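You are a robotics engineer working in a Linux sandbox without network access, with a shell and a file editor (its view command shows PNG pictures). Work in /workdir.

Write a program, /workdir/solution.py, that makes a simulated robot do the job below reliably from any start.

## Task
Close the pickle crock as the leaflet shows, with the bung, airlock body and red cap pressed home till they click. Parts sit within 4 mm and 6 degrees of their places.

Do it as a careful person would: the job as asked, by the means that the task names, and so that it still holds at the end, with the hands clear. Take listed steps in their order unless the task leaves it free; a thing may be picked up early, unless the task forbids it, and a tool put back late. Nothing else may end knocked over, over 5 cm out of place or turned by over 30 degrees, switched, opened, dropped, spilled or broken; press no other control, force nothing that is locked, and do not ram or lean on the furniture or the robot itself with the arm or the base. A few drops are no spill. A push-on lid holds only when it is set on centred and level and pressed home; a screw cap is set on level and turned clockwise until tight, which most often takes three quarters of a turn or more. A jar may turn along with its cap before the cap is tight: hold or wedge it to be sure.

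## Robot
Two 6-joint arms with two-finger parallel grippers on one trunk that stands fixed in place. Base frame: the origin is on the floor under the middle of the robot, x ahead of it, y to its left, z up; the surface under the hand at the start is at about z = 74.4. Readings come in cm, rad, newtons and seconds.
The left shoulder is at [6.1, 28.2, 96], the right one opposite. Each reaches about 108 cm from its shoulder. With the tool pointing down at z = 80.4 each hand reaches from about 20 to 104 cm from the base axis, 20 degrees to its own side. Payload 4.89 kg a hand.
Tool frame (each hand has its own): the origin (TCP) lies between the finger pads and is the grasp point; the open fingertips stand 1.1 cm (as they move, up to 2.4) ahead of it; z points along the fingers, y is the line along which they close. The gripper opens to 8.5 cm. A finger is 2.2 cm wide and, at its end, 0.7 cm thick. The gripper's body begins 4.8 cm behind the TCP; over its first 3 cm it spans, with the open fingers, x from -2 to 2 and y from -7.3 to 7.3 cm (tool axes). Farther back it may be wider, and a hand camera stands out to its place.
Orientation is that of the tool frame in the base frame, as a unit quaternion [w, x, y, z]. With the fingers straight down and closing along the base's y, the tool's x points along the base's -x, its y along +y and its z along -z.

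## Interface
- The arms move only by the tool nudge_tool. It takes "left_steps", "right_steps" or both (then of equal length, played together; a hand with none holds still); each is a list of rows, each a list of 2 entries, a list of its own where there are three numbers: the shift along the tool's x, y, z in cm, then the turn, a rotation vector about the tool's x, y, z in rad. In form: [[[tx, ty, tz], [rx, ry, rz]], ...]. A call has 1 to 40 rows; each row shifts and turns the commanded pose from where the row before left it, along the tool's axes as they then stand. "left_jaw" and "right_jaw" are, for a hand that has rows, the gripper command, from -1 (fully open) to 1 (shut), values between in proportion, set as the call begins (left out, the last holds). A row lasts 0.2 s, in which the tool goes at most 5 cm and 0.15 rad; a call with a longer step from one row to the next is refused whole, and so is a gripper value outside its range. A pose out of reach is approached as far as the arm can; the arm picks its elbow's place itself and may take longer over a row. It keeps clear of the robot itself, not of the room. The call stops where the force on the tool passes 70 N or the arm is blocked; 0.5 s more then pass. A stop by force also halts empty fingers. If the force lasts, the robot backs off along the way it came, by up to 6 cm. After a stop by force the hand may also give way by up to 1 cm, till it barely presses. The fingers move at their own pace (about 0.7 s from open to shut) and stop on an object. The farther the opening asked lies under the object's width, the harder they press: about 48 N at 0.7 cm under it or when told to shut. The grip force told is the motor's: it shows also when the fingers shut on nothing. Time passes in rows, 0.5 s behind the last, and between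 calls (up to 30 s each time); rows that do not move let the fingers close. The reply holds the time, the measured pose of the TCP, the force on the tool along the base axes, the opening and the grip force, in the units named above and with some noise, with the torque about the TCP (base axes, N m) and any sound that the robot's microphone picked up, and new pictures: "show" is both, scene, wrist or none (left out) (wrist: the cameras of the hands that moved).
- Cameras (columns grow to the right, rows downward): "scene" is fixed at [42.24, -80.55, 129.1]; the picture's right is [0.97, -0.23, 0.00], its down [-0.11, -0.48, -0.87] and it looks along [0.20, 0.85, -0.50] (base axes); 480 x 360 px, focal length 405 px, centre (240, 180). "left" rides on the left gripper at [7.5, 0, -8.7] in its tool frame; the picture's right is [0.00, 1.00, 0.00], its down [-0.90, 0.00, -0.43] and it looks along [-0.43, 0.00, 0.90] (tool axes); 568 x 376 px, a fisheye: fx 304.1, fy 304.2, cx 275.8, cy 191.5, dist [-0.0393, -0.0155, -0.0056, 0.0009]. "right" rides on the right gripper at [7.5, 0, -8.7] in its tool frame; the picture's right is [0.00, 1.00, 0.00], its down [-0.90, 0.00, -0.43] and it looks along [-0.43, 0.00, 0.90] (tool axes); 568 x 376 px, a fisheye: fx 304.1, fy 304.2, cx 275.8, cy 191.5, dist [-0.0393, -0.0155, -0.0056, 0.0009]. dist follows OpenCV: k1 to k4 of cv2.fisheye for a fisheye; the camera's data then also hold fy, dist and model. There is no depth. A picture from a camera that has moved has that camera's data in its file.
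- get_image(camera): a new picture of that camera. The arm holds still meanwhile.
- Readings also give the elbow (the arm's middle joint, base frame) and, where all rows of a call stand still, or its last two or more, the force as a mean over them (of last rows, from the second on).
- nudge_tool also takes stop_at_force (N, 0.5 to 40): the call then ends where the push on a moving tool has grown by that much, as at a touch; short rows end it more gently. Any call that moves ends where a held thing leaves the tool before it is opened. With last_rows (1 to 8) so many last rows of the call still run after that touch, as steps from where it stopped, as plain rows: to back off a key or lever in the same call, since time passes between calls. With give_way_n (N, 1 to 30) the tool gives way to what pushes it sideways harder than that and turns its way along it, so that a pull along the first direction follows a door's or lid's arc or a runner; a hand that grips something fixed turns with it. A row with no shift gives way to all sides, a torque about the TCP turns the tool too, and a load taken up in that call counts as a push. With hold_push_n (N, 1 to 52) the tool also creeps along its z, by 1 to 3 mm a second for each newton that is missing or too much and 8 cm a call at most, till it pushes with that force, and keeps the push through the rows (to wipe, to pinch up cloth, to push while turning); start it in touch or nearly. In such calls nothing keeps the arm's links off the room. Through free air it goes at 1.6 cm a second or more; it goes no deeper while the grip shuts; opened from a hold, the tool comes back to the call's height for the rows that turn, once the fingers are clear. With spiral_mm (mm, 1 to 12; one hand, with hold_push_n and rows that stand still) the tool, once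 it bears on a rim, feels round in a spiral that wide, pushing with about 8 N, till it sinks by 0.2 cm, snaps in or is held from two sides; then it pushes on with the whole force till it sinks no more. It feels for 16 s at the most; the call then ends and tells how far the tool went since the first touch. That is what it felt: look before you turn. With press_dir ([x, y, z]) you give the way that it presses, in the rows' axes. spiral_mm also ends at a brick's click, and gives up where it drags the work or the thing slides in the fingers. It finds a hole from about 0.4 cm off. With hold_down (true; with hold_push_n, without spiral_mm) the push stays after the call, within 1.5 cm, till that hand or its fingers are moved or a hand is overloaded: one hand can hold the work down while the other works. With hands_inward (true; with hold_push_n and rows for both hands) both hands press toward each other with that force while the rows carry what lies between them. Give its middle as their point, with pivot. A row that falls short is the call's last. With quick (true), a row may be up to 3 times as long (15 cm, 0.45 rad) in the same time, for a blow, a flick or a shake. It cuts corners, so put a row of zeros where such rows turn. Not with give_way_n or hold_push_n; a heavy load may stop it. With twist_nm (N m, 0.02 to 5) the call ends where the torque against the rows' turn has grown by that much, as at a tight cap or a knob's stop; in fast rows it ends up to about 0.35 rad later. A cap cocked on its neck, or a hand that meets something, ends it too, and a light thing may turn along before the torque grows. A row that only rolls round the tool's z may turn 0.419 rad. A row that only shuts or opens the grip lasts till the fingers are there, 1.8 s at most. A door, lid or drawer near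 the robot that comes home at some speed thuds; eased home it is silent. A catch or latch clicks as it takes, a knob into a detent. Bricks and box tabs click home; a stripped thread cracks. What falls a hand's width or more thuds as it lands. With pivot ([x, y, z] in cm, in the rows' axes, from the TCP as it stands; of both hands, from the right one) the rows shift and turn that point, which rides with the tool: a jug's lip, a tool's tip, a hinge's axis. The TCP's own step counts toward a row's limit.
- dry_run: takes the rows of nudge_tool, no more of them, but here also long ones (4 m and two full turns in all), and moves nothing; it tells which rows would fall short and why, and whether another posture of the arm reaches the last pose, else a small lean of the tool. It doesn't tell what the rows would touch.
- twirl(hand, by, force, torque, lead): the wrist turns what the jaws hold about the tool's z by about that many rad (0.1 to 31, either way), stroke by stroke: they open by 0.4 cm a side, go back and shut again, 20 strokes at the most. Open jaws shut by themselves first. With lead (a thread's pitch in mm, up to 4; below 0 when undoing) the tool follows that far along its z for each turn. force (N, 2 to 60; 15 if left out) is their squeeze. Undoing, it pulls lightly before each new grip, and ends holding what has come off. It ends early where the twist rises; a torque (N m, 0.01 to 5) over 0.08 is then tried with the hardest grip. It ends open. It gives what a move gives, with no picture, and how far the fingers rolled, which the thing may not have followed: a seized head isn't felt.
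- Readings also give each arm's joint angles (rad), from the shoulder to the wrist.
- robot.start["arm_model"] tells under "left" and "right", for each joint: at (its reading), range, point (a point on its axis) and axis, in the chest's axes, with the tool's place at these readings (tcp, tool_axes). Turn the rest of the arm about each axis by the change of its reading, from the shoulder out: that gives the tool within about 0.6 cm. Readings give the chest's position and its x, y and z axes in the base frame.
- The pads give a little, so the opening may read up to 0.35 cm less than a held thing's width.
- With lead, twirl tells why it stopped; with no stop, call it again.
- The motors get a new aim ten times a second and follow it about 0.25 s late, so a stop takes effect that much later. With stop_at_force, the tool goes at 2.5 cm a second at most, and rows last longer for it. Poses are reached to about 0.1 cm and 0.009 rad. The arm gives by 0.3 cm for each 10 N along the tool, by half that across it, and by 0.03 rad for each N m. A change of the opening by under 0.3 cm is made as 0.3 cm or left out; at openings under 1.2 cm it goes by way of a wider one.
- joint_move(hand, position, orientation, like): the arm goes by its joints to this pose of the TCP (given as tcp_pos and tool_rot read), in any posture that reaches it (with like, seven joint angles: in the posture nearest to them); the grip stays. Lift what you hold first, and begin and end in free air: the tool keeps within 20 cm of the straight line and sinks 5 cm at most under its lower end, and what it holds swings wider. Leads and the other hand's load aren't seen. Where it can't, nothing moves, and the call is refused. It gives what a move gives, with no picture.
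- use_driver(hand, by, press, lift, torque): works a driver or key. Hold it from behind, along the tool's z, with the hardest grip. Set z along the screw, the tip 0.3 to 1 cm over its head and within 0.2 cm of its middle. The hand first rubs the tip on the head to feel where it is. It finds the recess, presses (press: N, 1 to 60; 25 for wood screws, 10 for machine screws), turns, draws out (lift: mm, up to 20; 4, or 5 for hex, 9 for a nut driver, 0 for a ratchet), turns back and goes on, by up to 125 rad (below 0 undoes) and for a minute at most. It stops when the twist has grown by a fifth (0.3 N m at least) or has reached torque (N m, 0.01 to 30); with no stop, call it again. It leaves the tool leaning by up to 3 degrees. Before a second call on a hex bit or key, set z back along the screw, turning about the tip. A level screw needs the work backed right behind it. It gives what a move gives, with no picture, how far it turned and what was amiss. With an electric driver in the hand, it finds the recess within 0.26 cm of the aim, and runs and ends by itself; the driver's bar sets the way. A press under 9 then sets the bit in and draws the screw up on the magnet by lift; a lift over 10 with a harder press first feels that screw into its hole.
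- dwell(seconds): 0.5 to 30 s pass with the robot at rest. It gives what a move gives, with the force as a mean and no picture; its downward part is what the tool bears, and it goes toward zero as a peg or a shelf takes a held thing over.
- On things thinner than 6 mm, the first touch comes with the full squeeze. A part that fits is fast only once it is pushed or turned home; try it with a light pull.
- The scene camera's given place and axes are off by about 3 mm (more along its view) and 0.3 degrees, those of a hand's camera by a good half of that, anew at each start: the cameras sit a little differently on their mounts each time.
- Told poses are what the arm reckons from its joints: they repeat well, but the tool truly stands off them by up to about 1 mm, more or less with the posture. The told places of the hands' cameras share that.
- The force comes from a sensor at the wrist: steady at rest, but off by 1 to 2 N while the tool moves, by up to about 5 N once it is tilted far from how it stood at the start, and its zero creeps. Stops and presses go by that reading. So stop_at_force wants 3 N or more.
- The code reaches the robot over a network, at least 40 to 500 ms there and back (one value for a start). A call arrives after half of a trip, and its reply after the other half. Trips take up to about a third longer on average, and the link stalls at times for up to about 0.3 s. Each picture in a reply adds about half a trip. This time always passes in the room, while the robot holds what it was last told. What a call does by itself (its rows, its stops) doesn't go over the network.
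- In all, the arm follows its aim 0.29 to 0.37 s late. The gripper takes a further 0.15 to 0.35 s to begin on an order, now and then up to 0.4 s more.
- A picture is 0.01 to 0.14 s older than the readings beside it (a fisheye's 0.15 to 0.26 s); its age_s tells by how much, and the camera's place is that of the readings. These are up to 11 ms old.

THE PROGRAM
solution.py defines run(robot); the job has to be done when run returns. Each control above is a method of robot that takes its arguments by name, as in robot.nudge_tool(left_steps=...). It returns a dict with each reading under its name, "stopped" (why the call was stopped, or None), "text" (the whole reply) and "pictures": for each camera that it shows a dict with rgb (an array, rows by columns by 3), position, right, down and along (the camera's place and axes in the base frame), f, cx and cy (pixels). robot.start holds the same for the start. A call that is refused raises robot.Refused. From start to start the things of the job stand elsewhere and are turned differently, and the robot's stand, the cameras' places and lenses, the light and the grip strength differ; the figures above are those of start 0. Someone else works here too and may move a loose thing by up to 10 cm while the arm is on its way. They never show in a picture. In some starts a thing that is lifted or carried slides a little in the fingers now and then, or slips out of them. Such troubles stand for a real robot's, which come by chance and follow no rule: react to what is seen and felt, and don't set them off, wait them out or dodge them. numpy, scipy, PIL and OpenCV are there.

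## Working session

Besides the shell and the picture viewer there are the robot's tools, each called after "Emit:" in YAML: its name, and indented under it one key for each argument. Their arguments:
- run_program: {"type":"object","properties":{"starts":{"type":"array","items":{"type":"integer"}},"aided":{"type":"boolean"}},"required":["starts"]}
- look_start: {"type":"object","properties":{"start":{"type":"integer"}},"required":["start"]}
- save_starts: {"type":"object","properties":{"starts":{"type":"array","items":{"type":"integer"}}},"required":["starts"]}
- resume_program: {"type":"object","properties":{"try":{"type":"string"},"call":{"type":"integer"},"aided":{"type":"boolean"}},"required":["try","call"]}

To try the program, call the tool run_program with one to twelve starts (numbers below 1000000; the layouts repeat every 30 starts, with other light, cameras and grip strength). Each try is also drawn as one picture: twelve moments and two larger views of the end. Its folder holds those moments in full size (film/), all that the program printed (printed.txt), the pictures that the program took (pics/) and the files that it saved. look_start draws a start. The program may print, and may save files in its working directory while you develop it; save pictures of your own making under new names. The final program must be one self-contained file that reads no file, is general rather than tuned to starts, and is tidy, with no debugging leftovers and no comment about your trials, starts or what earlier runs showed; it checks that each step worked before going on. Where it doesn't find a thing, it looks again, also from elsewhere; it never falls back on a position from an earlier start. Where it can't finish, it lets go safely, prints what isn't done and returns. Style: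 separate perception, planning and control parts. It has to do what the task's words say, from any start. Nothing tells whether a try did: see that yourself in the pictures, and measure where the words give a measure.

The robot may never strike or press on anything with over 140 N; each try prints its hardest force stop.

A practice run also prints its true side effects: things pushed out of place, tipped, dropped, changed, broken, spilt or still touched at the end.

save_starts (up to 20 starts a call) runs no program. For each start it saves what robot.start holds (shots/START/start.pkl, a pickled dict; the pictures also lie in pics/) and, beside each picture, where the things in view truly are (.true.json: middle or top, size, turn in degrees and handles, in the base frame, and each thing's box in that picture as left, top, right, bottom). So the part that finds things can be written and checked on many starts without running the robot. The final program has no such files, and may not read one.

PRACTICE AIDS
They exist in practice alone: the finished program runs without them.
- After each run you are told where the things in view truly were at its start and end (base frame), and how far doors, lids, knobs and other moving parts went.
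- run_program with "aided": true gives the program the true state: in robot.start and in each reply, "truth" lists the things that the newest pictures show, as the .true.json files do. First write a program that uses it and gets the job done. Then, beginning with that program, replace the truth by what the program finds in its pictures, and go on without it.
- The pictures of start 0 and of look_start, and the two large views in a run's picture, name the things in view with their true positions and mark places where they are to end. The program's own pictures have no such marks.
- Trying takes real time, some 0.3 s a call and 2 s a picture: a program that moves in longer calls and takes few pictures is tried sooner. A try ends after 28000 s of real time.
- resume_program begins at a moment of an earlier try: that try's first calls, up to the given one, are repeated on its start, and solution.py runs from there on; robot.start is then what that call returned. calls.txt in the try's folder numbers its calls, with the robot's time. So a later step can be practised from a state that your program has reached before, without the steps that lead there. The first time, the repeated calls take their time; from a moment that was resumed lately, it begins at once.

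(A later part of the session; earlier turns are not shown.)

```bash
cd /workdir; cat src/c_find.py
```

```text
def ramp(value, zero, one):
    return np.clip((value - zero) / (one - zero), 0, 1)


def likeness(colour, rgb):
    """How much (0 to 1) balanced picture values look like a named colour."""
    r, g, b = np.moveaxis(np.log((rgb + 10) / (TABLE_RGB + 10).astype(np.float32)), -1, 0)
    if colour == "blue":
        return ramp(b - g, 0.1, 0.28) * ramp(b - r, 0.05, 0.35)
    if colour == "green":
        return ramp(g - r, 0.04, 0.17) * ramp(g - b, 0.03, 0.12)
    if colour == "red":
        return ramp(r - g, 0.3, 0.6) * ramp(b - g, -0.18, -0.04)
    if colour == "orange":
        return ramp(r - g, 0.3, 0.55) * ramp(g - b, 0.03, 0.18) * ramp(r, -0.4, -0.1)
    if colour == "brown":
        return ramp(r - g, 0.2, 0.45) * ramp(g - b, -0.06, 0.08)
    if colour == "wood":
        return ramp(g - b, 0.07, 0.18) * ramp(r - g, 0.55, 0.4) * ramp(r - g, 0.05, 0.12) * ramp(g, -0.35, -0.1)
    if colour == "black":
        return ramp(np.maximum(np.maximum(r, g), b), -0.45, -0.8)
    if colour == "white":
        return ramp(np.minimum(r - 0.12, b), -0.02, 0.2) * ramp(r - g, 0.04, 0.11)
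    if colour == "teal":
        return ramp(r - g, 0.16, 0.03) * ramp(g, -0.7, -0.25)
    if colour == "paper":
        return ramp(r - g, 0.04, 0.12)
    return ramp(abs(r - g), 0.26, 0.16) * ramp(abs(b - g), 0.2, 0.12) * ramp(g, -0.9, -0.6)


def resting_ways(shape, point, table):
    """The ways a part can rest at a place on the table: the usual ones and those after a fall."""
    standing = upright(shape, point, table)

    def leaning(lean, yaws):
        return [standing.turned(turn(UP * yaw) @ turn(Y * lean)).resting(table) for yaw in yaws]

    around = np.radians(np.arange(0, 360, 10))
    if shape is BODY:
        return leaning(np.pi / 2, around), leaning(np.pi, [0])
    if shape is FLOAT:
        return [standing], leaning(np.pi, [0]) + leaning(np.pi / 2, around)
    if shape is BUNG:
        return [standing], leaning(np.pi, [0]) + leaning(np.pi / 2, around) + leaning(1.0, around)
    if shape is CAP:
        return [standing], leaning(np.pi, [0]) + leaning(np.pi / 2, around)
    if shape is WEIGHT:
        return [standing], leaning(np.pi / 2, around[:18])
    return [standing], []


def stem_score(body, view, blockers):
    """How clearly the two sides of the airlock body's stem show."""
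    spoke = STEM_RADIUS * unit(np.cross(UP, body.pose.inward(view.camera.p)))
    sides = Shape("stem", BODY.colour, edges=tuple((side + UP * 0.1, side + UP * 1.9) for side in (spoke, -spoke)))
    barrel = Thing(Shape("barrel", tubes=BODY.tubes[2:]), body.pose)
    shifts = grid(0.2, 0.04, view.camera.R[:, 0], view.camera.R[:, 1])
    return edge_scores(Thing(sides, body.pose), [view], shifts, [barrel, *blockers]).max()


def right_way_round(part, views, blockers=(), margin=0.0):
    """A part as it was fitted, or flipped if it is the airlock body and its stem shows better at the other end."""
    if part.shape is not BODY:
        return part
    gain = sum(stem_score(part.flipped(), view, blockers) - stem_score(part, view, blockers) for view in views)
    return part.flipped() if gain > margin else part


def right_way_up(part, views):
    """A part as it was fitted in close views; a cap or float is upside down just if the rim of its mouth shows."""
    if part.shape not in (CAP, FLOAT) or np.sin(part.lean) > 0.6:
        return part
    standing, upside_down = sorted((part, part.flipped().resting(part.bottom)), key=lambda way: way.lean)
    mouth = Thing(Shape("mouth", rims=part.shape.rims[:1]), upside_down.pose)
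    shows = np.mean([edge_scores(mouth, [view], grid(0.1, 0.025)).max() for view in views]) > 0.21
    return upside_down if shows else standing


class TableMap:
    """Several views laid over each other on a level grid, to search the worktop for things."""

    CELL = 0.4
    XS, YS = np.arange(22, 122, CELL), np.arange(-86, 86, CELL)

    def __init__(self, views, table, blockers=()):
        self.views, self.table, self.blockers = views, table, blockers
        self.cells = np.stack([*np.meshgrid(self.XS, self.YS, indexing="ij"),
                               np.full((len(self.XS), len(self.YS)), table)], -1)
        self.levels = {}

    def layers(self, height):
        """Each view's colours and weights on the grid, at a height over the table."""
        if height not in self.levels:
            points = self.cells + UP * height
            self.levels[height] = []
            for view in self.views:
                ray = view.camera.p - points
                weight = view.sees(points, self.blockers) * unit(ray)[..., 2] * 40 / np.maximum(norm(ray), 30)
                self.levels[height].append((sample(view.colours, view.project(points)), weight))
        return self.levels[height]

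    def evidence(self, colour, height):
        total, weights = 0, 0.05
        for rgb, weight in self.layers(height):
            total = total + weight * (self.sheen(rgb) if colour == "glass" else likeness(colour, rgb))
            weights = weights + weight
        return (total / weights).astype(np.float32)

    @staticmethod
    def sheen(rgb):
        """Clear plastic shows as a patch a little bluer, and in streaks lighter, than the worktop round it."""
        def over_ground(values, scale):
            coded = np.clip(values * scale + 128, 0, 255).astype(np.uint8)
            return (coded.astype(np.float32) - cv2.medianBlur(coded, 27)) / scale

        _, g, b = np.moveaxis(np.log((rgb + 10) / 166), -1, 0)
        bluer, lighter = over_ground(b - g, 600), over_ground(g, 200)
        return (ramp(bluer + 0.1 * np.clip(lighter, -0.1, 0.15), 0.005, 0.035) * ramp(bluer, 0.2, 0.12)
                * likeness("dull", rgb))

    def disc_mean(self, values, inner, outer):
        ticks = np.arange(-int(outer / self.CELL), int(outer / self.CELL) + 1) * self.CELL
        radius = np.hypot(*np.meshgrid(ticks, ticks))
        kernel = ((radius >= inner) & (radius <= outer)).astype(np.float32)
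        return cv2.filter2D(values, -1, kernel / kernel.sum(), borderType=cv2.BORDER_CONSTANT)

    def candidates(self, shape, others, count=4):
        """Places where the shape's colour stands out from the worktop, best first, with a rating."""
        height = 14.0 if shape is CROCK else 1.3
        radius = {BODY: 2.2, HOLDER: 3.8, FLOAT: 1.3}.get(shape, shape.radius)
        colour = self.evidence(shape.colour, height)
        rating = self.disc_mean(colour, 5.5 if shape in (CROCK, GASKET) else 0, radius)
        rating -= self.disc_mean(colour, radius + 1.2, radius + 2.6)
        if shape is GASKET:
            rating -= self.disc_mean(colour, 0, 4.5)
        rating *= self.disc_mean(self.evidence("dull", height), radius + 1.2, radius + 3.5)
        for other in others:
            gap = footprint_gap(other, self.cells)
            in_ring = (other.shape is GASKET) & (gap < -2 - radius)
            rating *= ramp(gap, 1.5, 6) if other.shape is WORKTOP else (gap > 0.6 * radius) | in_ring
        peaks = np.argwhere((rating == ndimage.maximum_filter(rating, 11)) & (rating > 0.04))
        peaks = sorted(map(tuple, peaks), key=lambda cell: -rating[cell])[:count]
        return [(self.cells[cell], rating[cell]) for cell in peaks if rating[cell] > 0.3 * rating[peaks[0]]]

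    def find(self, shape, others=()):
        """The best match of a round part that is none of the others, or None."""
        best, best_rating = None, 0
        for point, rating in self.candidates(shape, others):
            thing, score = self.fit_at(shape, point, fallen=0.75)
            if score > least_score(shape) and score * np.sqrt(rating) > best_rating:
                best, best_rating = thing, score * np.sqrt(rating)
        return best

    def fit_at(self, shape, point, fallen=0.95):
        """The best fit of a part near a point, with its score; a fallen part's score counts less."""
        views = [view for view in self.views if view.sees(point + UP * [[1], [shape.height]], self.blockers).any()]
        views = sorted(views, key=lambda view: norm(view.camera.p - point))[:5]
        shifts = grid(2.4 if shape is BODY else max(1.5, 0.35 * shape.radius), 0.2)
        fits = []
        for guesses, favour in zip(resting_ways(shape, point, self.table), (1.0, fallen)):
            if guesses:
                thing = best_match(guesses, views, shifts, self.blockers)
                thing = refine(thing, views, (1, 1, 0, 0, 0, 0.2), self.blockers)
                if thing.on_its_side:
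                    thing = right_way_round(thing, views, self.blockers)
                    thing = refine(thing, views, (1, 1, 0, 0, 0, 0.2), self.blockers)
                fits.append((thing, favour * edge_score(thing, views, self.blockers)))
        return max(fits, key=lambda fit: fit[1])

    def blind_spot(self, things, near, tried):
        """A free place on the worktop that the views show badly: near a point and away from those tried."""
        blind = np.exp(-sum(weight for _, weight in self.layers(1.3)))
        for thing in things:
            blind *= footprint_gap(thing, self.cells) > 1
        for place in tried:
            blind *= norm(self.cells - place) > 12
        rating = self.disc_mean(blind, 0, 2.5) / (1 + (norm(self.cells - near) / 20) ** 2)
        return self.cells[np.unravel_index(rating.argmax(), rating.shape)]

    def find_crock(self):
        """The crock with its height left free, which also tells the level of the table."""
        fits = []
        for point, _ in self.candidates(CROCK, (), 3):
            guesses = [upright(CROCK, point, self.table + rise) for rise in np.arange(-2.0, 1.7, 0.4)]
            views = sorted(self.views, key=lambda view: norm(view.camera.p + 15 * X - point))[:5]
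            crock = refine(best_match(guesses, views, grid(2.0, 0.25)), self.views, (1, 1, 1, 0, 0, 0))
            fits.append((crock, edge_score(crock, self.views)))
        crock, score = max(fits, key=lambda fit: fit[1], default=(None, 0))
        return crock if score > least_score(CROCK) else None

    def find_holder(self, others):
        places = [point for point, rating in self.candidates(HOLDER, others, 1) if rating > 0.15]
        return upright(HOLDER, places[0], self.table) if places else None

    def find_worktop(self):
        """The worktop in front of the robot, found by its front and side edges, where its colour ends."""
        seen = sum(weight for _, weight in self.layers(0.0)) > 0.2
        cells, colour = self.cells[seen], self.evidence(WORKTOP.colour, 0.0)[seen]

        def rises(direction, places):
            """How clearly the colour sets in at lines across a direction."""
            along = cells @ direction
            order = along.argsort()
            marks = np.searchsorted(along[order], places + np.array([[-2.0], [0.0], [2.0]]))
            sums, counts = np.diff(np.r_[0, colour[order].cumsum()][marks], axis=0), np.diff(marks, axis=0)
            return np.diff(sums / (counts + 1), axis=0)[0] * counts.min(0)

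        fronts, middles = np.arange(22, 56, self.CELL), np.arange(-30, 30, self.CELL)
        guesses = []
        for R in turn(UP * np.radians(np.arange(-25, 25.1, 0.5))[:, None]):
            front = rises(R[:, 0], fronts)
            sides = rises(R[:, 1], middles - WORKTOP_HALF_WIDTH) - rises(R[:, 1], middles + WORKTOP_HALF_WIDTH)
            origin = R @ [fronts[front.argmax()], middles[sides.argmax()], self.table]
            guesses.append((front.max() + sides.max(), Pose(origin, R)))
        return Thing(WORKTOP, max(guesses, key=lambda guess: guess[0])[1])

    def find_leaflet(self, worktop):
        """The leaflet, found by its lower edge: a wide strip of paper with worktop before and beside it."""
        paper = self.evidence("paper", 1.3)
        ahead, aside, _ = np.moveaxis(worktop.pose.inward(self.cells), -1, 0)
        rear = (ahead > WORKTOP_DEPTH / 2) & (ahead < WORKTOP_DEPTH) & (abs(aside) < WORKTOP_HALF_WIDTH / 2)
        ticks = np.arange(-70, 71) * self.CELL
        offsets = np.stack([*np.meshgrid(ticks, ticks, indexing="ij"), np.zeros((141, 141))], -1)
        guesses = []
        for yaw in np.radians(np.arange(-36, 37, 2)):
            ahead, aside, _ = np.moveaxis(offsets @ turn(UP * yaw), -1, 0)
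            within, strip = abs(aside) < LEAFLET_HALF_WIDTH, (ahead > 0) & (ahead < 6)
            zones = (strip & within, (ahead < 0) & (ahead > -4) & within, strip & ~within & (abs(aside) < 26))
            kernel = sum(share * zone / zone.sum() for share, zone in zip((1, -0.6, -0.4), zones))
            rating = cv2.filter2D(paper, -1, kernel.astype(np.float32), borderType=cv2.BORDER_REPLICATE)
            cell = np.unravel_index((rating * rear).argmax(), rating.shape)
            guesses.append((rating[cell], Thing(LEAFLET, Pose(self.cells[cell], turn(UP * yaw)))))
        rating, leaflet = max(guesses, key=lambda guess: guess[0])
        if rating < 0.2:
            return None
        turned = [leaflet.turned(turn(UP * yaw)) for yaw in np.radians(np.arange(-3, 3.1, 1))]
        return refine(best_match(turned, self.views, grid(2.4, 0.3), self.blockers), self.views,
                      (1, 1, 0, 0, 0, 0.1), self.blockers)


def least_score(shape):
    """The least share of a shape's outline that has to show for it to count as seen."""
    return 0.09 if shape is BODY else 0.2


def footprint_gap(thing, points):
    """How far points lie, seen from above, outside the ground that a thing covers, or inside the worktop."""
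    ahead, aside, _ = np.moveaxis(thing.pose.inward(points), -1, 0)
    if thing.shape is WORKTOP:
        return np.min([ahead, WORKTOP_DEPTH - ahead, WORKTOP_HALF_WIDTH - abs(aside)], 0)
    if thing.shape is LEAFLET:
        return np.maximum(-ahead, abs(aside) - LEAFLET_HALF_WIDTH)
    reach = max(thing.shape.radius, np.sin(thing.lean) * thing.shape.height / 2)
    return norm((points - thing.middle)[..., :2]) - reach


def find_near(thing, views, reach, blockers=(), rise=0.0):
    """A resting thing within reach of where it is expected, or None; rise frees its height."""
    guesses = [thing.shifted(UP * rise * way) for way in ((0, 1, -1) if rise else (0,))]
    if thing.on_its_side:
        guesses = [thing.turned(turn(UP * yaw)) for yaw in np.radians(np.arange(-9, 10, 3))]
    found = best_match(guesses, views, grid(reach, max(0.08, reach / 16)), blockers)
    found = refine(found, views, (1, 1, rise, 0, 0, 0.2 * thing.on_its_side), blockers)
    return found if edge_score(found, views, blockers) > least_score(thing.shape) else None


def fit_freely(shape, middle, floor, views, blockers):
    """The best fit of a part near a point and above a floor, however it leans, with its score."""
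    standing = upright(shape, middle, middle[2] - shape.height / 2)
    leans = np.arange(0, 0.8, 0.15) if shape in DISCS else np.pi / 10 * np.arange(6 if shape is WEIGHT else 11)
    guesses = [standing.turned(turn(heading(yaw) * lean)) for lean in leans
               for yaw in np.linspace(0, 2 * np.pi, int(20 * np.sin(lean)) + 1, endpoint=False)]
    shifts = np.concatenate([grid(1.25, 0.25) + UP * rise for rise in np.arange(-1.2, 1.3, 0.4)])
    parts = matches(guesses, views, shifts, blockers)[:12]
    for _ in range(2):
        parts = [refine(part, views, (1, 1, 1, 0.3, 0.3, 0.3), blockers) for part in parts]
    scores = [edge_score(part, views, blockers) * (part.bottom > floor - 0.4) for part in parts]
    return right_way_up(right_way_round(parts[np.argmax(scores)], views, blockers, 0.1), views), max(scores)


def across_sight(thing, found, views):
    """A picture tells little along its line of sight, so a small shift counts only across that line."""
    shift = found.middle - thing.middle
    sight = unit(thing.point(thing.shape.height) - views[0].camera.p)
    return found if norm(shift) > 0.8 else thing.shifted(at_height(shift - (shift @ sight) * sight, 0))


def find_in_hand(expected, view):
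    """A carried part: where it is expected, unless it has clearly slid or also turned in the fingers."""
    tool = view.tool
    views = [view.narrowed(min(1.0, (view.opening + 0.05) / (2 * BUNG.radius))) if expected.shape is BUNG else view]
    pivot = tool.outward(UP * (fingertip(view.opening) - 0.6))
    shifts = grid(1.2, 0.08, tool.R[:, 0], tool.R[:, 2])
    turned = [expected.turned(turn(tool.R[:, 1] * tilt), pivot) for tilt in np.radians(np.arange(-18, 19, 3))]
    ways = ((expected, (0.01, 0.01, 0.01, 0, 0.002, 0), 1.35),
            (best_match([expected], views, shifts, doubt=0.2), (0.1, 0.05, 0.1, 0, 0.002, 0), 1.2),
            (best_match(turned, views, shifts, doubt=0.2), (0.2, 0.05, 0.2, 0.005, 0.1, 0.005), 1.0))
    fits = [(refine(guess, views, freedom, frame=tool.R, pivot=pivot), favour) for guess, freedom, favour in ways]
    part = max(fits, key=lambda fit: fit[1] * edge_score(fit[0], views))[0]
    return right_way_round(part, views, margin=0.14)


def colour_share(thing, views, blockers=()):
    """How much (0 to 1) the upper faces of a round thing show its colour."""
    ring = np.array([heading(yaw) for yaw in np.linspace(0, 2 * np.pi, 24, endpoint=False)])
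    points = thing.pose.outward(np.concatenate([ring * (inner + outer) / 2 + UP * high
                                                for inner, outer, _, high in thing.shape.tubes]))
    shares = [likeness(thing.shape.colour, sample(view.colours, view.project(points)))
              [view.sees(points, blockers) & ~hides(thing, points, view.camera.p)] for view in views]
    return np.concatenate([*shares, [0.0]]).mean()


def showing_through(part, views, stack):
    """The share of the stack's edges that still show where a part would hide them."""
    sums = np.zeros(2)
    for thing in stack:
        others = [other for other in stack if other is not thing]
        for blockers, sign in ((others, 1), (others + [part], -1)):
            sums += sign * np.hstack(edge_support(thing, views, NO_SHIFT, blockers))
    return sums[0] / (sums[1] + FEW_POINTS)


def find_on_crock(seat, views, top, stack):
    """A part that was let go over its seat: in it, hanging askew, or lying at the height top. None if absent."""
    shape = seat.shape
    askew = [seat.resting(top)] + [seat.turned(turn(heading(yaw) * lean)).resting(seat.pose.p[2])
                                   for yaw in np.radians(np.arange(0, 360, 30)) for lean in (0.06, 0.12, 0.2)]
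    best, best_score = None, 0.65 * least_score(shape)
    for guesses, shifts, favour in (([seat], grid(0.5, 0.07), 1.2), (askew, grid(1.8, 0.15), 1.0)):
        part = refine(best_match(guesses, views, shifts, stack), views, (1, 1, 0.1, 0.02, 0.02, 0), stack)
        score = favour * (edge_score(part, views, stack) - 0.55 * showing_through(part, views, stack))
        if score > best_score and (shape not in (GASKET, FLOAT) or colour_share(part, views, stack) > 0.25):
            best, best_score = part, score
    return best


@dataclass
class Scene:
    """What is known: the crock with the parts set in it, the loose parts, and what is to be left alone."""
    crock: Thing
    fitted: list
    loose: list
    fixtures: list

    @property
    def table(self):
        return self.crock.pose.p[2]

    @property
    def stack(self):
        return [self.crock, *self.fitted]

    def things(self, without=()):
        return [thing for thing in self.stack + self.loose + self.fixtures if thing not in without]

    def fitted_part(self, shape):
        return next((part for part in self.fitted if part.shape is shape), None)

    def loose_parts(self, shape):
        return [part for part in self.loose if part.shape is shape]

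    def on_crock(self, part):
        return part.middle[2] > self.table + CROCK.height / 2

    def move_crock(self, crock):
        """Take over a new measure of the crock; its foot gives the level of the table."""
        shift = crock.pose.p - self.crock.pose.p
        self.fitted = [part.shifted(shift) for part in self.fitted]
        self.loose = [part.shifted(shift * UP) for part in self.loose]
        self.crock = crock

    def update(self, part, found):
        """Put a new measure of a loose part in its place; with None, take the part off the table."""
        self.loose.remove(min((thing for thing in self.loose if thing.shape is part.shape),
                              key=lambda thing: norm(thing.middle - part.middle)))
        self.loose += [found] if found else []
        return found

    def crock_elsewhere(self, view, held):
        """The crock's best match within the distance that it may have been moved, with its score."""
        guesses = [self.crock.shifted(shift) for shift in grid(10.5, 3)]
        crock = refine(best_match(guesses, [view], grid(2.2, 0.2), held), [view], (1, 1, 0, 0, 0, 0), held)
        inside = [part.shifted(crock.pose.p - self.crock.pose.p) for part in self.fitted]
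        return crock, edge_score(crock, [view], inside + held) * (len(outline(crock, view)[0]) > 2 * FEW_POINTS)

    def follow_crock(self, views, held):
        """Take over the crock's new place if the views show it clearly elsewhere."""
        staying = 0
        for view in views:
            doubt = 0.02 * norm(view.camera.p - self.crock.middle)
            shifts = grid(doubt, doubt / 10, view.camera.R[:, 0], view.camera.R[:, 1])
            staying = max(staying, edge_scores(self.crock, [view], shifts, self.fitted + held).max())
        if staying < 1.5 * least_score(CROCK):
            crock, score = max((self.crock_elsewhere(view, held) for view in views), key=lambda fit: fit[1])
            if score > 1.4 * max(staying, least_score(CROCK)):
                self.move_crock(crock)

    def refit(self, views, blockers, guide=CROCK):
        """Measure the crock, and the guiding part in it, from close by; tells whether either was seen.

        While the crock is bare, enough of it shows to tell its distance too.
        """
        bare = self.fitted_part(GASKET) is None
        crock = find_near(self.crock, views, 1.2, self.fitted + blockers, rise=0.2 * bare)
        if crock:
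            self.move_crock(crock if bare else across_sight(self.crock, crock, views))
        part = self.fitted_part(guide)
        found = part and self.measured(part, views, blockers)
        if found:
            self.fitted[self.fitted.index(part)] = found
        return bool(crock or found)

    def measured(self, part, views, blockers=()):
        """A part in the crock, with its place corrected as far as the views tell; None if they don't show it."""
        found = find_near(part, views, 0.3, [thing for thing in self.stack if thing is not part] + list(blockers))
        return found and across_sight(part, found, views)


def find_astray(shape, views, scene):
    """A part that has fallen in or on the crock somewhere beside its seat, or None."""
    crock = scene.crock
    bed = scene.fitted_part(LID) or scene.fitted_part(PLATE) or crock
    floor = bed.pose.p[2] + bed.shape.tubes[0][3]
    if shape in DISCS:
        on_rim = upright(shape, crock.middle, scene.table + CROCK.height)
        places = [best_match([on_rim], views, grid(9, 0.25), scene.stack).middle]
    else:
        places = at_height(crock.middle, floor + shape.radius) + grid(5.5, 0.5)
        places = places[footprint_gap(scene.fitted_part(shape) or upright(FLOAT, crock.middle, floor), places) > 0]
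        colour = np.min([sample(cv2.GaussianBlur(likeness(shape.colour, view.colours), (0, 0), 6 * shape.radius),
                                view.project(places)) for view in views], 0)
        places = spread_out(places[np.argsort(-colour)], 1.8, 4)
    places += [part.middle for part in scene.loose_parts(shape) if scene.on_crock(part)]
    fits = [fit_freely(shape, place, floor, views, scene.stack) for place in places]
    scores = [score - 0.55 * showing_through(part, views, scene.stack) for part, score in fits]
    return fits[np.argmax(scores)][0] if max(scores) > 0.21 else None


def find_closely(expected, views, scene):
    """How a loose part lies on the table, possibly propped up on something; None if the views don't show it."""
    shape, chart = expected.shape, TableMap(views, scene.table, scene.stack)
    places = [at_height(expected.middle, scene.table)]
    places += [place for place, _ in chart.candidates(shape, scene.things([expected]), 2)]
    part, score = max((chart.fit_at(shape, place) for place in places), key=lambda fit: fit[1])
    if score < 0.3:
        propped, propped_score = fit_freely(shape, part.middle + 0.5 * UP, scene.table, views, scene.stack)
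        if propped_score > max(1.6 * score, 0.3):
            return propped
    return right_way_up(part, views) if score > 0.17 else None


def read_scene(views, wanted, earlier=None):
    """Find the crock, the wanted shapes and what else stands on the table; None without a crock."""
    crock = TableMap(views, earlier.table if earlier else TABLE_GUESS).find_crock()
    if crock is None:
        return None
    scene = Scene(crock, [], [], [])
    if earlier:
        scene = replace(earlier, loose=[], fixtures=[])
        scene.move_crock(refine(crock.resting(earlier.table), views, (1, 1, 0, 0, 0, 0)))
    chart = TableMap(views, scene.table, scene.stack)
    worktop = earlier.fixtures[0] if earlier else chart.find_worktop()
    scene.fixtures += filter(None, [worktop, chart.find_leaflet(worktop)])
    for shape in (GASKET, LID, PLATE, WEIGHT, HOLDER, CAP, FLOAT, BUNG, BODY):
        for _ in range(wanted.count(shape)):
            scene.loose += filter(None, [chart.find(shape, scene.things())])
        if shape is HOLDER:
            scene.fixtures += filter(None, [chart.find_holder(scene.things())])
    return scene
```

```bash
cd /workdir; cat src/d_plan.py
```

```text
# ======================================================================================
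# Planning: the leaflet's steps, reach and clearance, grasps and routes
# ======================================================================================

@dataclass(frozen=True)
class Grip:
    """Where the pads take a part: its width there, the span along its axis, and how far off it."""
    width: float
    low: float
    high: float
    off_axis: float = 0.0
    squeeze: float = 0.9


GRIPS = {PLATE: Grip(1.56, 2.6, 4.7), WEIGHT: Grip(5.8, 0.55, 1.7), GASKET: Grip(1.15, 0.3, 0.9, off_axis=6.125),
         LID: Grip(4.2, 1.1, 2.9), BUNG: Grip(3.4, 1.4, 2.5, squeeze=0.6), BODY: Grip(3.5, 3.0, 6.2),
         FLOAT: Grip(2.2, 2.2, 3.2, squeeze=0.5), CAP: Grip(4.3, 0.3, 1.4)}


@dataclass(frozen=True)
class Step:
    """A step of the leaflet. The heights are those of the part's foot over the table."""
    name: str
    shape: Shape
    guide: Shape          # what it goes into or onto
    clear: float          # above all that is already in the crock
    entered: float        # below all that a badly aimed part could catch on
    release: float        # as far down as the fingers can take it
    home: float           # where it ends
    most_tilt: float = 0  # how far the tool may lean from the vertical while setting it in
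    snaps: bool = False


STEPS = (Step("brine plate", PLATE, CROCK, 14.6, 8.1, 7.5, 7.5),
         Step("first weight", WEIGHT, PLATE, 14.6, 8.9, 8.1, 7.9),
         Step("second weight", WEIGHT, PLATE, 14.6, 10.3, 9.6, 9.6),
         Step("gasket", GASKET, CROCK, 14.6, 14.5, 14.25, 13.0),
         Step("lid", LID, CROCK, 14.6, 14.35, 13.9, 13.9, most_tilt=0.55),
         Step("bung", BUNG, LID, 16.8, 16.7, 15.6, 15.6, snaps=True),
         Step("airlock body", BODY, BUNG, 18.1, 17.2, 16.1, 16.1, most_tilt=1.1, snaps=True),
         Step("float", FLOAT, BODY, 23.3, 22.0, 21.1, 19.3),
         Step("red cap", CAP, BODY, 23.3, 23.0, 22.45, 22.45, snaps=True))

YAWS = np.radians(np.arange(-180, 180, 15))
HOVER = 5.5
GRASP_PLAY, PINCH_PLAY = 1.6, 0.9
PARKED_HAND = Shape("other hand", tubes=((0, 11.0, 0, 35.0),))
TRUNK = Shape("trunk", tubes=((0, 17.0, 0, 130.0),))


def parking(side):
    return Pose(np.array([35.0, 39.0 * SIDES[side], 110.0]), TOOL_DOWN)


def survey_stations(side):
    """High poses from which a hand's camera covers its half of the worktop."""
    places = ((72, 39), (72, 14), (46, 14), (46, 39))
    return [Pose(np.array([x, y * SIDES[side], 108.0]), TOOL_DOWN) for x, y in places]


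def tool_rotation(yaw, tilt):
    """Fingers down, tilted toward the camera's side by tilt, then turned about the vertical."""
    return turn(UP * yaw) @ turn(Y * tilt) @ TOOL_DOWN


def yaw_of(tool):
    return np.arctan2(-tool.R[0, 1], tool.R[1, 1])


class Arm:
    """The kinematics of one arm in its elbow-up posture; the right arm is the left one mirrored."""

    def __init__(self, start, side):
        model = start["arm_model"][side]
        self.mirror = np.array([1.0, SIDES[side], 1.0])
        joints = np.array(model["point"]) * self.mirror
        across = np.array(model["axis"][1]) * self.mirror * SIDES[side]
        self.base = joints[0] + np.array(start["chest position"]) * self.mirror
        self.offsets = (joints - joints[0]) @ across
        flat = joints - self.offsets[:, None] * across
        self.upper, self.fore = norm(flat[3] - flat[2]), norm(flat[4] - flat[3])
        to_tool = np.array(model["tcp"]) * self.mirror - joints[5]
        self.wrist = abs(to_tool @ (np.array(model["axis"][5]) * self.mirror))
        self.hand = np.sqrt(to_tool @ to_tool - self.wrist ** 2)
        self.limits = np.delete(np.array(model["range"]), 2, 0) + [0.08, -0.08]
        self.limits[2, 0], self.limits[4] = 0.25, (0.4, np.pi - 0.4)

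    def solve(self, poses):
        """For tool poses: the joint angles, whether they are reached, and points along the links."""
        p, x, z = (np.array(vectors) * self.mirror for vectors in
                   zip(*((pose.p, pose.R[:, 0], pose.axis) for pose in poses)))
        wrist = p - self.hand * z - self.base
        swing = (np.arctan2(wrist[:, 1], wrist[:, 0])
                 - np.arcsin(np.clip(self.offsets[5] / norm(wrist[:, :2]), -1, 1)))
        ahead = np.stack([np.cos(swing), np.sin(swing), 0 * swing], -1)
        across = np.cross(UP, ahead)
        link = unit(np.cross(z, across))
        knuckle = wrist - self.wrist * link
        out, up = (knuckle * ahead).sum(1), knuckle[:, 2]
        bend = np.arccos(np.clip((out ** 2 + up ** 2 - self.upper ** 2 - self.fore ** 2)
                                 / (2 * self.upper * self.fore), -1, 1))
        lift = np.arctan2(out, up) - np.arctan2(self.fore * np.sin(bend), self.upper + self.fore * np.cos(bend))
        pitch = np.arctan2(-link[:, 2], (link * ahead).sum(1))
        joints = np.stack([-swing, lift, bend, lift + bend - pitch, np.arccos(-(z * across).sum(1).clip(-1, 1)),
                           np.arctan2((x * np.cross(z, link)).sum(1), -(x * link).sum(1))], 1)
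        reached = ((joints > self.limits[:, 0]) & (joints < self.limits[:, 1])).all(1) & (out > 8)
        elbow = self.upper * (np.sin(lift)[:, None] * ahead + np.cos(lift)[:, None] * UP)
        fore_end = knuckle - self.offsets[5] * across
        bars = ((elbow + self.offsets[1] * across, elbow, 3), (elbow, fore_end, 10),
                (fore_end + 2 * across, knuckle, 5), (knuckle - 3 * link, wrist, 5), (wrist - 4 * z, wrist + 9 * z, 5))
        links = np.concatenate([np.linspace(*bar, axis=1) for bar in bars], 1)
        return joints, reached, (links + self.base) * self.mirror

    def rotation(self, joints):
        """The tool's axes at these joint angles."""
        ahead, pitch = heading(-joints[0]), joints[1] + joints[2] - joints[3]
        across, link = np.cross(UP, ahead), np.cos(pitch) * ahead - np.sin(pitch) * UP
        z = np.sin(joints[4]) * np.cross(across, link) - np.cos(joints[4]) * across
        x = np.sin(joints[5]) * np.cross(z, link) - np.cos(joints[5]) * link
        x, z = x * self.mirror, z * self.mirror
        return np.stack([x, np.cross(z, x), z], 1)

    def drawn_in(self, pose):
        """The pose, moved level toward the arm's base as far as is needed to reach it."""
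        inward = unit(at_height(self.base * self.mirror - pose.p, 0))
        poses = [pose.shifted(inward * distance) for distance in range(40)]
        return poses[self.solve(poses)[1].argmax()]

    def leg(self, start, goal):
        """Poses along a straight line; the tool turns the way that the wrist's joints allow."""
        joints = self.solve([start, goal])[0]
        change = abs(joints[1] - joints[0])
        swept = sum(norm(rotvec(self.rotation(a).T @ self.rotation(b)))
                    for a, b in zip(np.linspace(*joints, 7), np.linspace(*joints, 7)[1:]))
        count = int(max(norm(goal.p - start.p) / 2.0, swept / 0.06, change[5] / 0.07)) + 1
        return [Pose(p, self.rotation(q)) for p, q in zip(np.linspace(start.p, goal.p, count + 1)[1:-1],
                                                          np.linspace(*joints, count + 1)[1:-1])] + [goal]


PAD_BALLS = 12


def gripper_balls(opening):
    """Balls (x, y, z, radius) that cover the pads, the rest of the gripper and its camera."""
    tip, inner = fingertip(opening), opening / 2
    fingers = ((0.8, inner + 0.35, tip - 0.35, 0.4), (0.6, inner + 0.65, tip - 1.5, 0.65),
               (0.6, inner + 0.65, tip - 3.0, 0.7), (0.7, inner + 2.0, tip - 5.2, 1.1),
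               (0.9, inner / 2 + 3.9, -6.0, 1.25), (0.9, 5.8, -8.2, 1.25), (0.0, 2.0, -7.0, 2.3))
    return np.array([(sx * x, sy * y, z, radius) for x, y, z, radius in fingers for sx in (1, -1) for sy in (1, -1)]
                    + [(0, 0, -12.5, 4.4), (-4.3, 0, -10.2, 2.5), (8.1, 0, -9.9, 2.3), (5.3, 0, -11.6, 1.2)])


def distance_to(thing, points):
    """How far points lie outside a thing; for the worktop, from its walls."""
    x, y, z = np.moveaxis(thing.pose.inward(points), -1, 0)
    if thing.shape is WORKTOP:
        return np.minimum(WORKTOP_DEPTH - x, WORKTOP_HALF_WIDTH - y) + WALL_GAP
    if thing.shape is LEAFLET:
        before = (LEAFLET_RUN * z - LEAFLET_HEIGHT * x) / np.hypot(LEAFLET_RUN, LEAFLET_HEIGHT)
        return np.max([before, abs(y) - LEAFLET_HALF_WIDTH, z - LEAFLET_HEIGHT], 0) - 0.4
    out = np.hypot(x, y)
    gaps = [np.stack([np.maximum(inner - out, out - outer), np.maximum(low - z, z - high)], -1)
            for inner, outer, low, high in thing.shape.tubes]
    return np.min([norm(np.maximum(gap, 0)) + np.minimum(gap.max(-1), 0) for gap in gaps], 0)


def standing_grasps(part):
    """Ways to take a part that stands on either end, in groups that leave it sitting alike in the hand."""
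    grip, height = GRIPS[part.shape], part.shape.height
    way_up = np.sign(part.pose.axis[2])
    low = grip.low if way_up > 0 else max(height - grip.high, 0.4 * height - 0.3)
    frame = Pose(part.middle, turn(np.cross(UP, way_up * part.pose.axis)))
    groups = []
    for tilt in np.radians([0, -10, -20, -30, -38, -45, -50, 10, 20, 30, 38, 45]):
        for wall in (1, -1) if grip.off_axis else (0,):
            toward_corner = np.clip(1.5 * np.sin(tilt), -0.45, 0.45)
            contact = np.array([-toward_corner, wall * grip.off_axis, fingertip(grip.width)])
            level = low - height / 2 + (PAD_HALF_WIDTH - abs(toward_corner)) * abs(np.sin(tilt))
            rotations = [tool_rotation(yaw, tilt) for yaw in YAWS]
            groups.append([frame.times(Pose(UP * level - R @ contact, R)) for R in rotations])
    return groups


def lying_grasps(part):
    """Ways to take a part that lies on its side, with the fingers slanting toward one of its ends."""
    shape, axis = part.shape, part.pose.axis
    point = part.point(max(shape.waist, 0.6 * shape.height))
    room = point[2] - part.bottom - 0.4
    groups = []
    for toward_foot in np.radians([45, 52, 38, 30, 20, 10, 0, -15, -30, -45]):
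        depth = min(1.1, (room - PAD_HALF_WIDTH * abs(np.sin(toward_foot))) / np.cos(toward_foot))
        for way in (1, -1):
            R = tool_rotation(np.arctan2(way * axis[1], way * axis[0]), way * toward_foot)
            groups.append([Pose(point - R[:, 2] * (fingertip(GRIPS[shape].width) - depth), R)])
    return [] if GRIPS[shape].off_axis else groups


def pinches(part):
    """Makeshift holds on a part however it lies, as (risk, width, tool poses); deep and narrow ones are safest."""
    hull = part.hull(32)
    top = hull[:, 2].max()
    for level in (max(part.middle[2] - 0.6, part.bottom + 0.4), top - 1.1, top - 0.7):
        for yaw in YAWS + np.arctan2(part.pose.axis[1], part.pose.axis[0]):
            turned = hull @ turn(UP * yaw)
            bite = turned[hull[:, 2] > level]
            tip = at_height(turn(UP * yaw) @ (bite.min(0) + bite.max(0)) / 2, level)
            width = np.ptp(bite[:, 1])
            taper = np.ptp(turned[:, 1]) - width
            poses = [Pose(tip + UP * 0.6 * abs(R[2, 0]) - R[:, 2] * fingertip(width), R)
                     for R in (tool_rotation(yaw, tilt) for tilt in (0, -0.3, 0.3, -0.55, 0.55))
                     if width < FULL_OPENING - PINCH_PLAY]
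            if poses:
                yield width + 10 * taper - 3 * (top - level), width, poses


def tool_for(held, target, yaw):
    """The tool pose, turned by yaw, that brings a part held so (in the tool frame) to the target."""
    axis = held.pose.axis
    slant = np.arctan2(axis[0], -axis[2])
    tilt = min(((slant + way * target.lean + np.pi) % (2 * np.pi) - np.pi for way in (1, -1)), key=abs)
    R = tool_rotation(yaw, tilt)
    if target.lean < 0.3:
        R = turn(np.cross(R @ axis, target.pose.axis)) @ R
    return Pose(target.middle - R @ held.middle, R)


def in_tool(part, tool):
    return Thing(part.shape, tool.inverse().times(part.pose))


def in_base(held, tool):
    return Thing(held.shape, tool.times(held.pose))


def squared_up(held):
    """A part in the tool frame as it sits once the pads have closed on it."""
    held = held.turned(turn(np.cross(held.pose.axis, unit(held.pose.axis * [1, 0, 1]))))
    return held.shifted(Y * (np.copysign(GRIPS[held.shape].off_axis, held.middle[1]) - held.middle[1]))


def seat_of(step, scene):
    """Where a step's part belongs: centred on the part that guides it."""
    guide = scene.fitted_part(step.guide) or scene.crock
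    return upright(step.shape, guide.point(guide.shape.height), scene.table + step.home)


def sits_in(part, seat):
    """Whether a part as seen sits in its seat. A picture tells a small part's height and lean less well."""
    offset = part.middle - seat.middle
    doubt = max(1.0, 4.0 / part.shape.radius)
    return norm(offset[:2]) < 0.4 and abs(offset[2]) < 0.3 * doubt and part.lean < 0.05 * doubt


def sighting(step, seated):
    """The pose over the seat from which the camera sees the crock past the held part."""
    wide = step.shape in (PLATE, LID)
    back = -unit(at_height(seated.R[:, 0], 0)) * (2.5 if wide else 0)
    return seated.shifted(UP * (step.clear - step.home + (4.0 if wide else 2.0)) + back)


@dataclass(frozen=True, eq=False)
class Transfer:
    """Who takes a part and how."""
    side: str
    grasp: Pose
    stopover: Thing = None  # where it is set down, to be taken anew
    pinch: float = 0.0      # the width of a makeshift hold


class Planner:
    """Chooses hands, grasps and routes that are within reach and keep clear of things."""

    def __init__(self, start):
        self.arms = {side: Arm(start, side) for side in SIDES}
        self.scene = None

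    def own_body(self, side):
        """What a working arm has to keep clear of: the trunk, and the other arm's shoulder and parked hand."""
        other = next(name for name in SIDES if name != side)
        shoulder, hand = self.arms[other].base * self.arms[other].mirror, parking(other).p
        return [upright(TRUNK, np.zeros(3), 0), upright(TRUNK, shoulder, 0), upright(PARKED_HAND, hand, hand[2] - 3)]

    def clearance(self, side, poses, opening, without=(), held=None, pads=True):
        """For each tool pose, the least gap between the arm and the scene; negative if out of reach."""
        _, reached, links = self.arms[side].solve(poses)
        gaps = np.full(len(poses), -9.0)
        if not reached.any():
            return gaps
        balls = gripper_balls(opening)[0 if pads else PAD_BALLS:]
        if held:
            balls = np.concatenate([balls, np.pad(held.hull(12), ((0, 0), (0, 1)), constant_values=0.15)])
        hand = np.array([pose.outward(balls[:, :3]) for pose, ok in zip(poses, reached) if ok])
        points = np.concatenate([hand, links[reached]], 1)
        radii = np.concatenate([balls[:, 3], np.full(links.shape[1], 4.8)])
        things = self.scene.things(without) + self.own_body(side)
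        over_table = np.where(radii > 1, points[..., 2] - self.scene.table + 1, np.inf)
        gaps[reached] = (np.min([over_table] + [distance_to(thing, points) for thing in things], 0) - radii).min(1)
        return gaps

    def awkwardness(self, side, poses, gaps):
        """A cost for tight gaps, a stretched elbow and a far-turned wrist; infinite where it can't be done."""
        joints = self.arms[side].solve(poses)[0]
        cost = (3 * ramp(gaps, 2.5, 0.3) ** 2 + ramp(joints[:, 2], 0.55, 0.25) + 0.08 * joints[:, 5] ** 2
                + ramp(abs(joints[:, 4] - np.pi / 2), 0.7, 1.2))
        return np.where(gaps > 0.3, cost, np.inf)

    def grasp_costs(self, side, part, poses, opening):
        gaps = np.min([self.clearance(side, [pose.shifted(UP * rise) for pose in poses], opening, [part])
                       for rise in (0, HOVER / 2, HOVER)], 0)
        return self.awkwardness(side, poses, gaps) + [1.5 * angle_between(pose.axis, -UP) for pose in poses]

    def seating_costs(self, side, step, held):
        """The cost of setting a held part in its seat, for each of YAWS."""
        poses = [tool_for(held, seat_of(step, self.scene), yaw) for yaw in YAWS]
        tilt = angle_between(poses[0].axis, -UP)
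        opening = GRIPS[step.shape].width + 0.8
        above = [sighting(step, pose) for pose in poses]
        lowest = [pose.shifted(UP * (step.release - step.home)) for pose in poses]
        inside = self.scene.stack if step.release < CROCK.height - 1 else ()
        gaps = np.minimum(self.clearance(side, above, opening),
                          self.clearance(side, lowest, opening, inside, pads=False))
        return self.awkwardness(side, above, gaps) + (2.5 * tilt ** 2 if tilt < step.most_tilt + 0.4 else np.inf)

    def stopover_costs(self, side, held, spot, without=()):
        """The cost of setting a held part down as the spot shows, for each of YAWS."""
        poses = [tool_for(held, spot, yaw) for yaw in YAWS]
        opening = GRIPS[held.shape].width + GRASP_PLAY
        gaps = np.min([self.clearance(side, [pose.shifted(UP * rise) for pose in poses], opening, without)
                       for rise in (0, HOVER)], 0)
        return self.awkwardness(side, poses, gaps) + 2.5 * angle_between(poses[0].axis, -UP) ** 2

    def options(self, part):
        """The best grasp of each group for each hand, as (cost, side, grasp), cheapest first."""
        found = []
        for side in SIDES:
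            for poses in lying_grasps(part) if part.on_its_side else standing_grasps(part):
                costs = self.grasp_costs(side, part, poses, GRIPS[part.shape].width + GRASP_PLAY)
                if np.isfinite(costs.min()):
                    found.append((costs.min(), side, poses[costs.argmin()]))
        return sorted(found, key=lambda option: option[0])

    def direct(self, part, step, busy=None):
        """The cheapest way to take a part straight to its seat, or None."""
        best, least = None, np.inf
        for cost, side, grasp in self.options(part):
            held = in_tool(part, grasp)
            if cost < least and angle_between(held.pose.axis, -UP) < step.most_tilt + 0.02:
                cost += self.seating_costs(side, step, held).min() + 0.2 * (side != busy)
                if cost < least:
                    best, least = Transfer(side, grasp), cost
        return best

    def free_spots(self, part):
        """Places on the worktop with room for the part and the hand, the handiest first."""
        spots = self.scene.crock.pose.p + grid(40, 2.5)
        room = np.min([footprint_gap(thing, spots) - (7 if thing.shape in (CROCK, LEAFLET, WORKTOP) else 0)
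                       for thing in self.scene.things([part])], 0) - max(part.shape.radius, part.shape.height / 2)
        reach = np.max([norm((spots - arm.base * arm.mirror)[:, :2]) for arm in self.arms.values()], 0)
        cost = norm(spots - part.middle) + 3 * np.maximum(reach - 82, 0) + 4 * np.maximum(6 - room, 0)
        return spread_out(spots[room > 2][np.argsort(cost[room > 2])], 6, 8)

    def by_stopover(self, part):
        """A transfer that leaves the part handier than it lies now, or None.

        An upturned part is laid on its side. The cap would fall back from there, so it is tipped further
        and let go just over the table.
        """
        lean, rise = np.pi / 2 if part.shape is BODY or part.lean > 2 else 0.0, 0.0
        if part.shape is CAP and lean:
            lean, rise = 1.0, 1.6
        options = self.options(part)
        for place in self.free_spots(part):
            spot = upright(part.shape, place, 0).turned(turn(Y * lean)).resting(self.scene.table + rise)
            costs = [cost + self.stopover_costs(side, in_tool(part, grasp), spot, [part]).min()
                     for cost, side, grasp in options]
            if costs and np.isfinite(min(costs)):
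                return Transfer(*options[int(np.argmin(costs))][1:], spot)
        return None

    def by_pinch(self, part):
        """A transfer that takes a hemmed-in part, as it lies, to a free place; or None."""
        options = []
        for side in SIDES:
            for risk, width, poses in pinches(part):
                costs = self.grasp_costs(side, part, poses, width + PINCH_PLAY)
                if np.isfinite(costs.min()):
                    options.append((costs.min() + risk, side, poses[costs.argmin()], width))
        spots = [part.shifted(place - part.middle).resting(self.scene.table) for place in self.free_spots(part)]
        for _, side, grasp, width in sorted(options, key=lambda option: option[0]):
            for spot in spots:
                release = grasp.shifted(spot.middle - part.middle)
                if np.isfinite(self.grasp_costs(side, part, [release], width + PINCH_PLAY)[0]):
                    return Transfer(side, grasp, spot, width)
        return None

    def transfer(self, part, step, busy):
        return self.direct(part, step, busy) or self.by_stopover(part) or self.by_pinch(part)

    def spare_spot(self, side, part, held):
        """Where a held part can be set aside, or None."""
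        lean = np.pi / 2 if part.shape is BODY else 0.0
        spots = [upright(part.shape, place, 0).turned(turn(Y * lean)).resting(self.scene.table)
                 for place in self.free_spots(part)]
        return min(spots, key=lambda spot: self.stopover_costs(side, held, spot).min(), default=None)

    def stopover_pose(self, side, step, held, spot, now):
        """The tool pose for setting a part down so that it can be taken well from there, or None."""
        poses = [tool_for(held, spot, yaw) for yaw in YAWS]
        costs = self.stopover_costs(side, held, spot) + [0.3 * norm(rotvec(pose.R @ now.R.T)) for pose in poses]
        ranked = [poses[k] for k in np.argsort(costs) if np.isfinite(costs[k])]
        if held.shape is BODY:
            ranked = (pose for pose in ranked if self.direct(in_base(held, pose), step))
        return next(iter(ranked), None)

    def pressing(self, seat, opening, busy):
        """A hand and the pose in which its fingertips bear on top of a seated part, or None."""
        top = seat.point(seat.shape.height)
        found = []
        for side in SIDES:
            for tilt in (0, -0.25, -0.5):
                poses = [Pose(top + UP * 0.8 * abs(np.sin(tilt)) - R[:, 2] * fingertip(opening), R)
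                         for R in (tool_rotation(yaw, tilt) for yaw in YAWS)]
                above = [pose.shifted(UP * 3) for pose in poses]
                costs = self.awkwardness(side, above, self.clearance(side, above, opening))
                found.append((costs.min() - 10 * tilt + 0.5 * (side != busy), side, poses[costs.argmin()]))
        best = min(found, key=lambda option: option[0])
        return best[1:] if np.isfinite(best[0]) else None

    def viewpoints(self, point, distance, busy, avoid=()):
        """Hands and poses that look at a point from about a distance and not along the avoided views."""
        found = []
        for side in SIDES:
            settings = [(tool_rotation(yaw, tilt), abs(tilt), factor) for yaw in YAWS[::2]
                        for tilt in (0, -0.3, -0.55) for factor in (1, 1.3, 1.7)]
            sight = unit(np.array([-0.33, 0, 1]))
            poses = [Pose(point - R @ (CAMERA_MOUNT + sight * distance * factor), R) for R, _, factor in settings]
            costs = self.awkwardness(side, poses, self.clearance(side, poses, FULL_OPENING) - 1)
            for pose, cost, (_, tilt, factor) in zip(poses, costs, settings):
                eye = pose.outward(CAMERA_MOUNT)
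                if np.isfinite(cost):
                    cost += 5 * hides(self.scene.crock, point + UP + grid(3, 3), eye).mean()
                    cost += sum(3 * ramp(angle_between(eye - point, view.camera.p - point), 0.45, 0) for view in avoid)
                    found.append((cost + tilt + 2 * factor + 0.8 * (side != busy), side, pose))
        return [option[1:] for option in sorted(found, key=lambda option: option[0])]

    def route(self, side, start, goal, opening, held=None, without=()):
        """Closely spaced poses from start to goal: up, across and down, as low as is safe; or None."""
        arm = self.arms[side]
        ends = self.clearance(side, [start, goal], opening, without, held)
        lowest = max(start.p[2], goal.p[2])
        home = at_height(arm.base * arm.mirror + 45 * X - 14 * SIDES[side] * Y, 0)
        for margin in (2.0, 0.6):
            for back, detour in ((0, 0), (10, 0), (0, 0.4), (0, 0.8)):
                for height in [lowest, *np.arange(lowest + 3, self.scene.table + 42, 3)]:
                    over = [arm.drawn_in(Pose(at_height(pose.p - back * pose.axis, height), pose.R))
                            for pose in (start, goal)]
                    if detour:
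                        via = (1 - detour) * (over[0].p + over[1].p) / 2 + detour * (home + UP * height)
                        over[1:1] = [Pose(via, start.R), Pose(via, goal.R)]
                    corners = [start, *over, goal]
                    poses = [pose for a, b in zip(corners, corners[1:]) for pose in arm.leg(a, b)]
                    places = np.array([pose.p for pose in poses])
                    needed = np.min([end - 0.15 + 0.1 * np.maximum(norm((places - pose.p)[:, :2]) - 1, 0)
                                     for end, pose in zip(ends, (start, goal))], 0).clip(-1, margin)
                    rolls = arm.solve([start, *poses])[0][:, 5]
                    if abs(np.diff(rolls)).max() < 1 and (
                            self.clearance(side, poses, opening, without, held) > needed)[1:].all():
                        return poses
        return None
```

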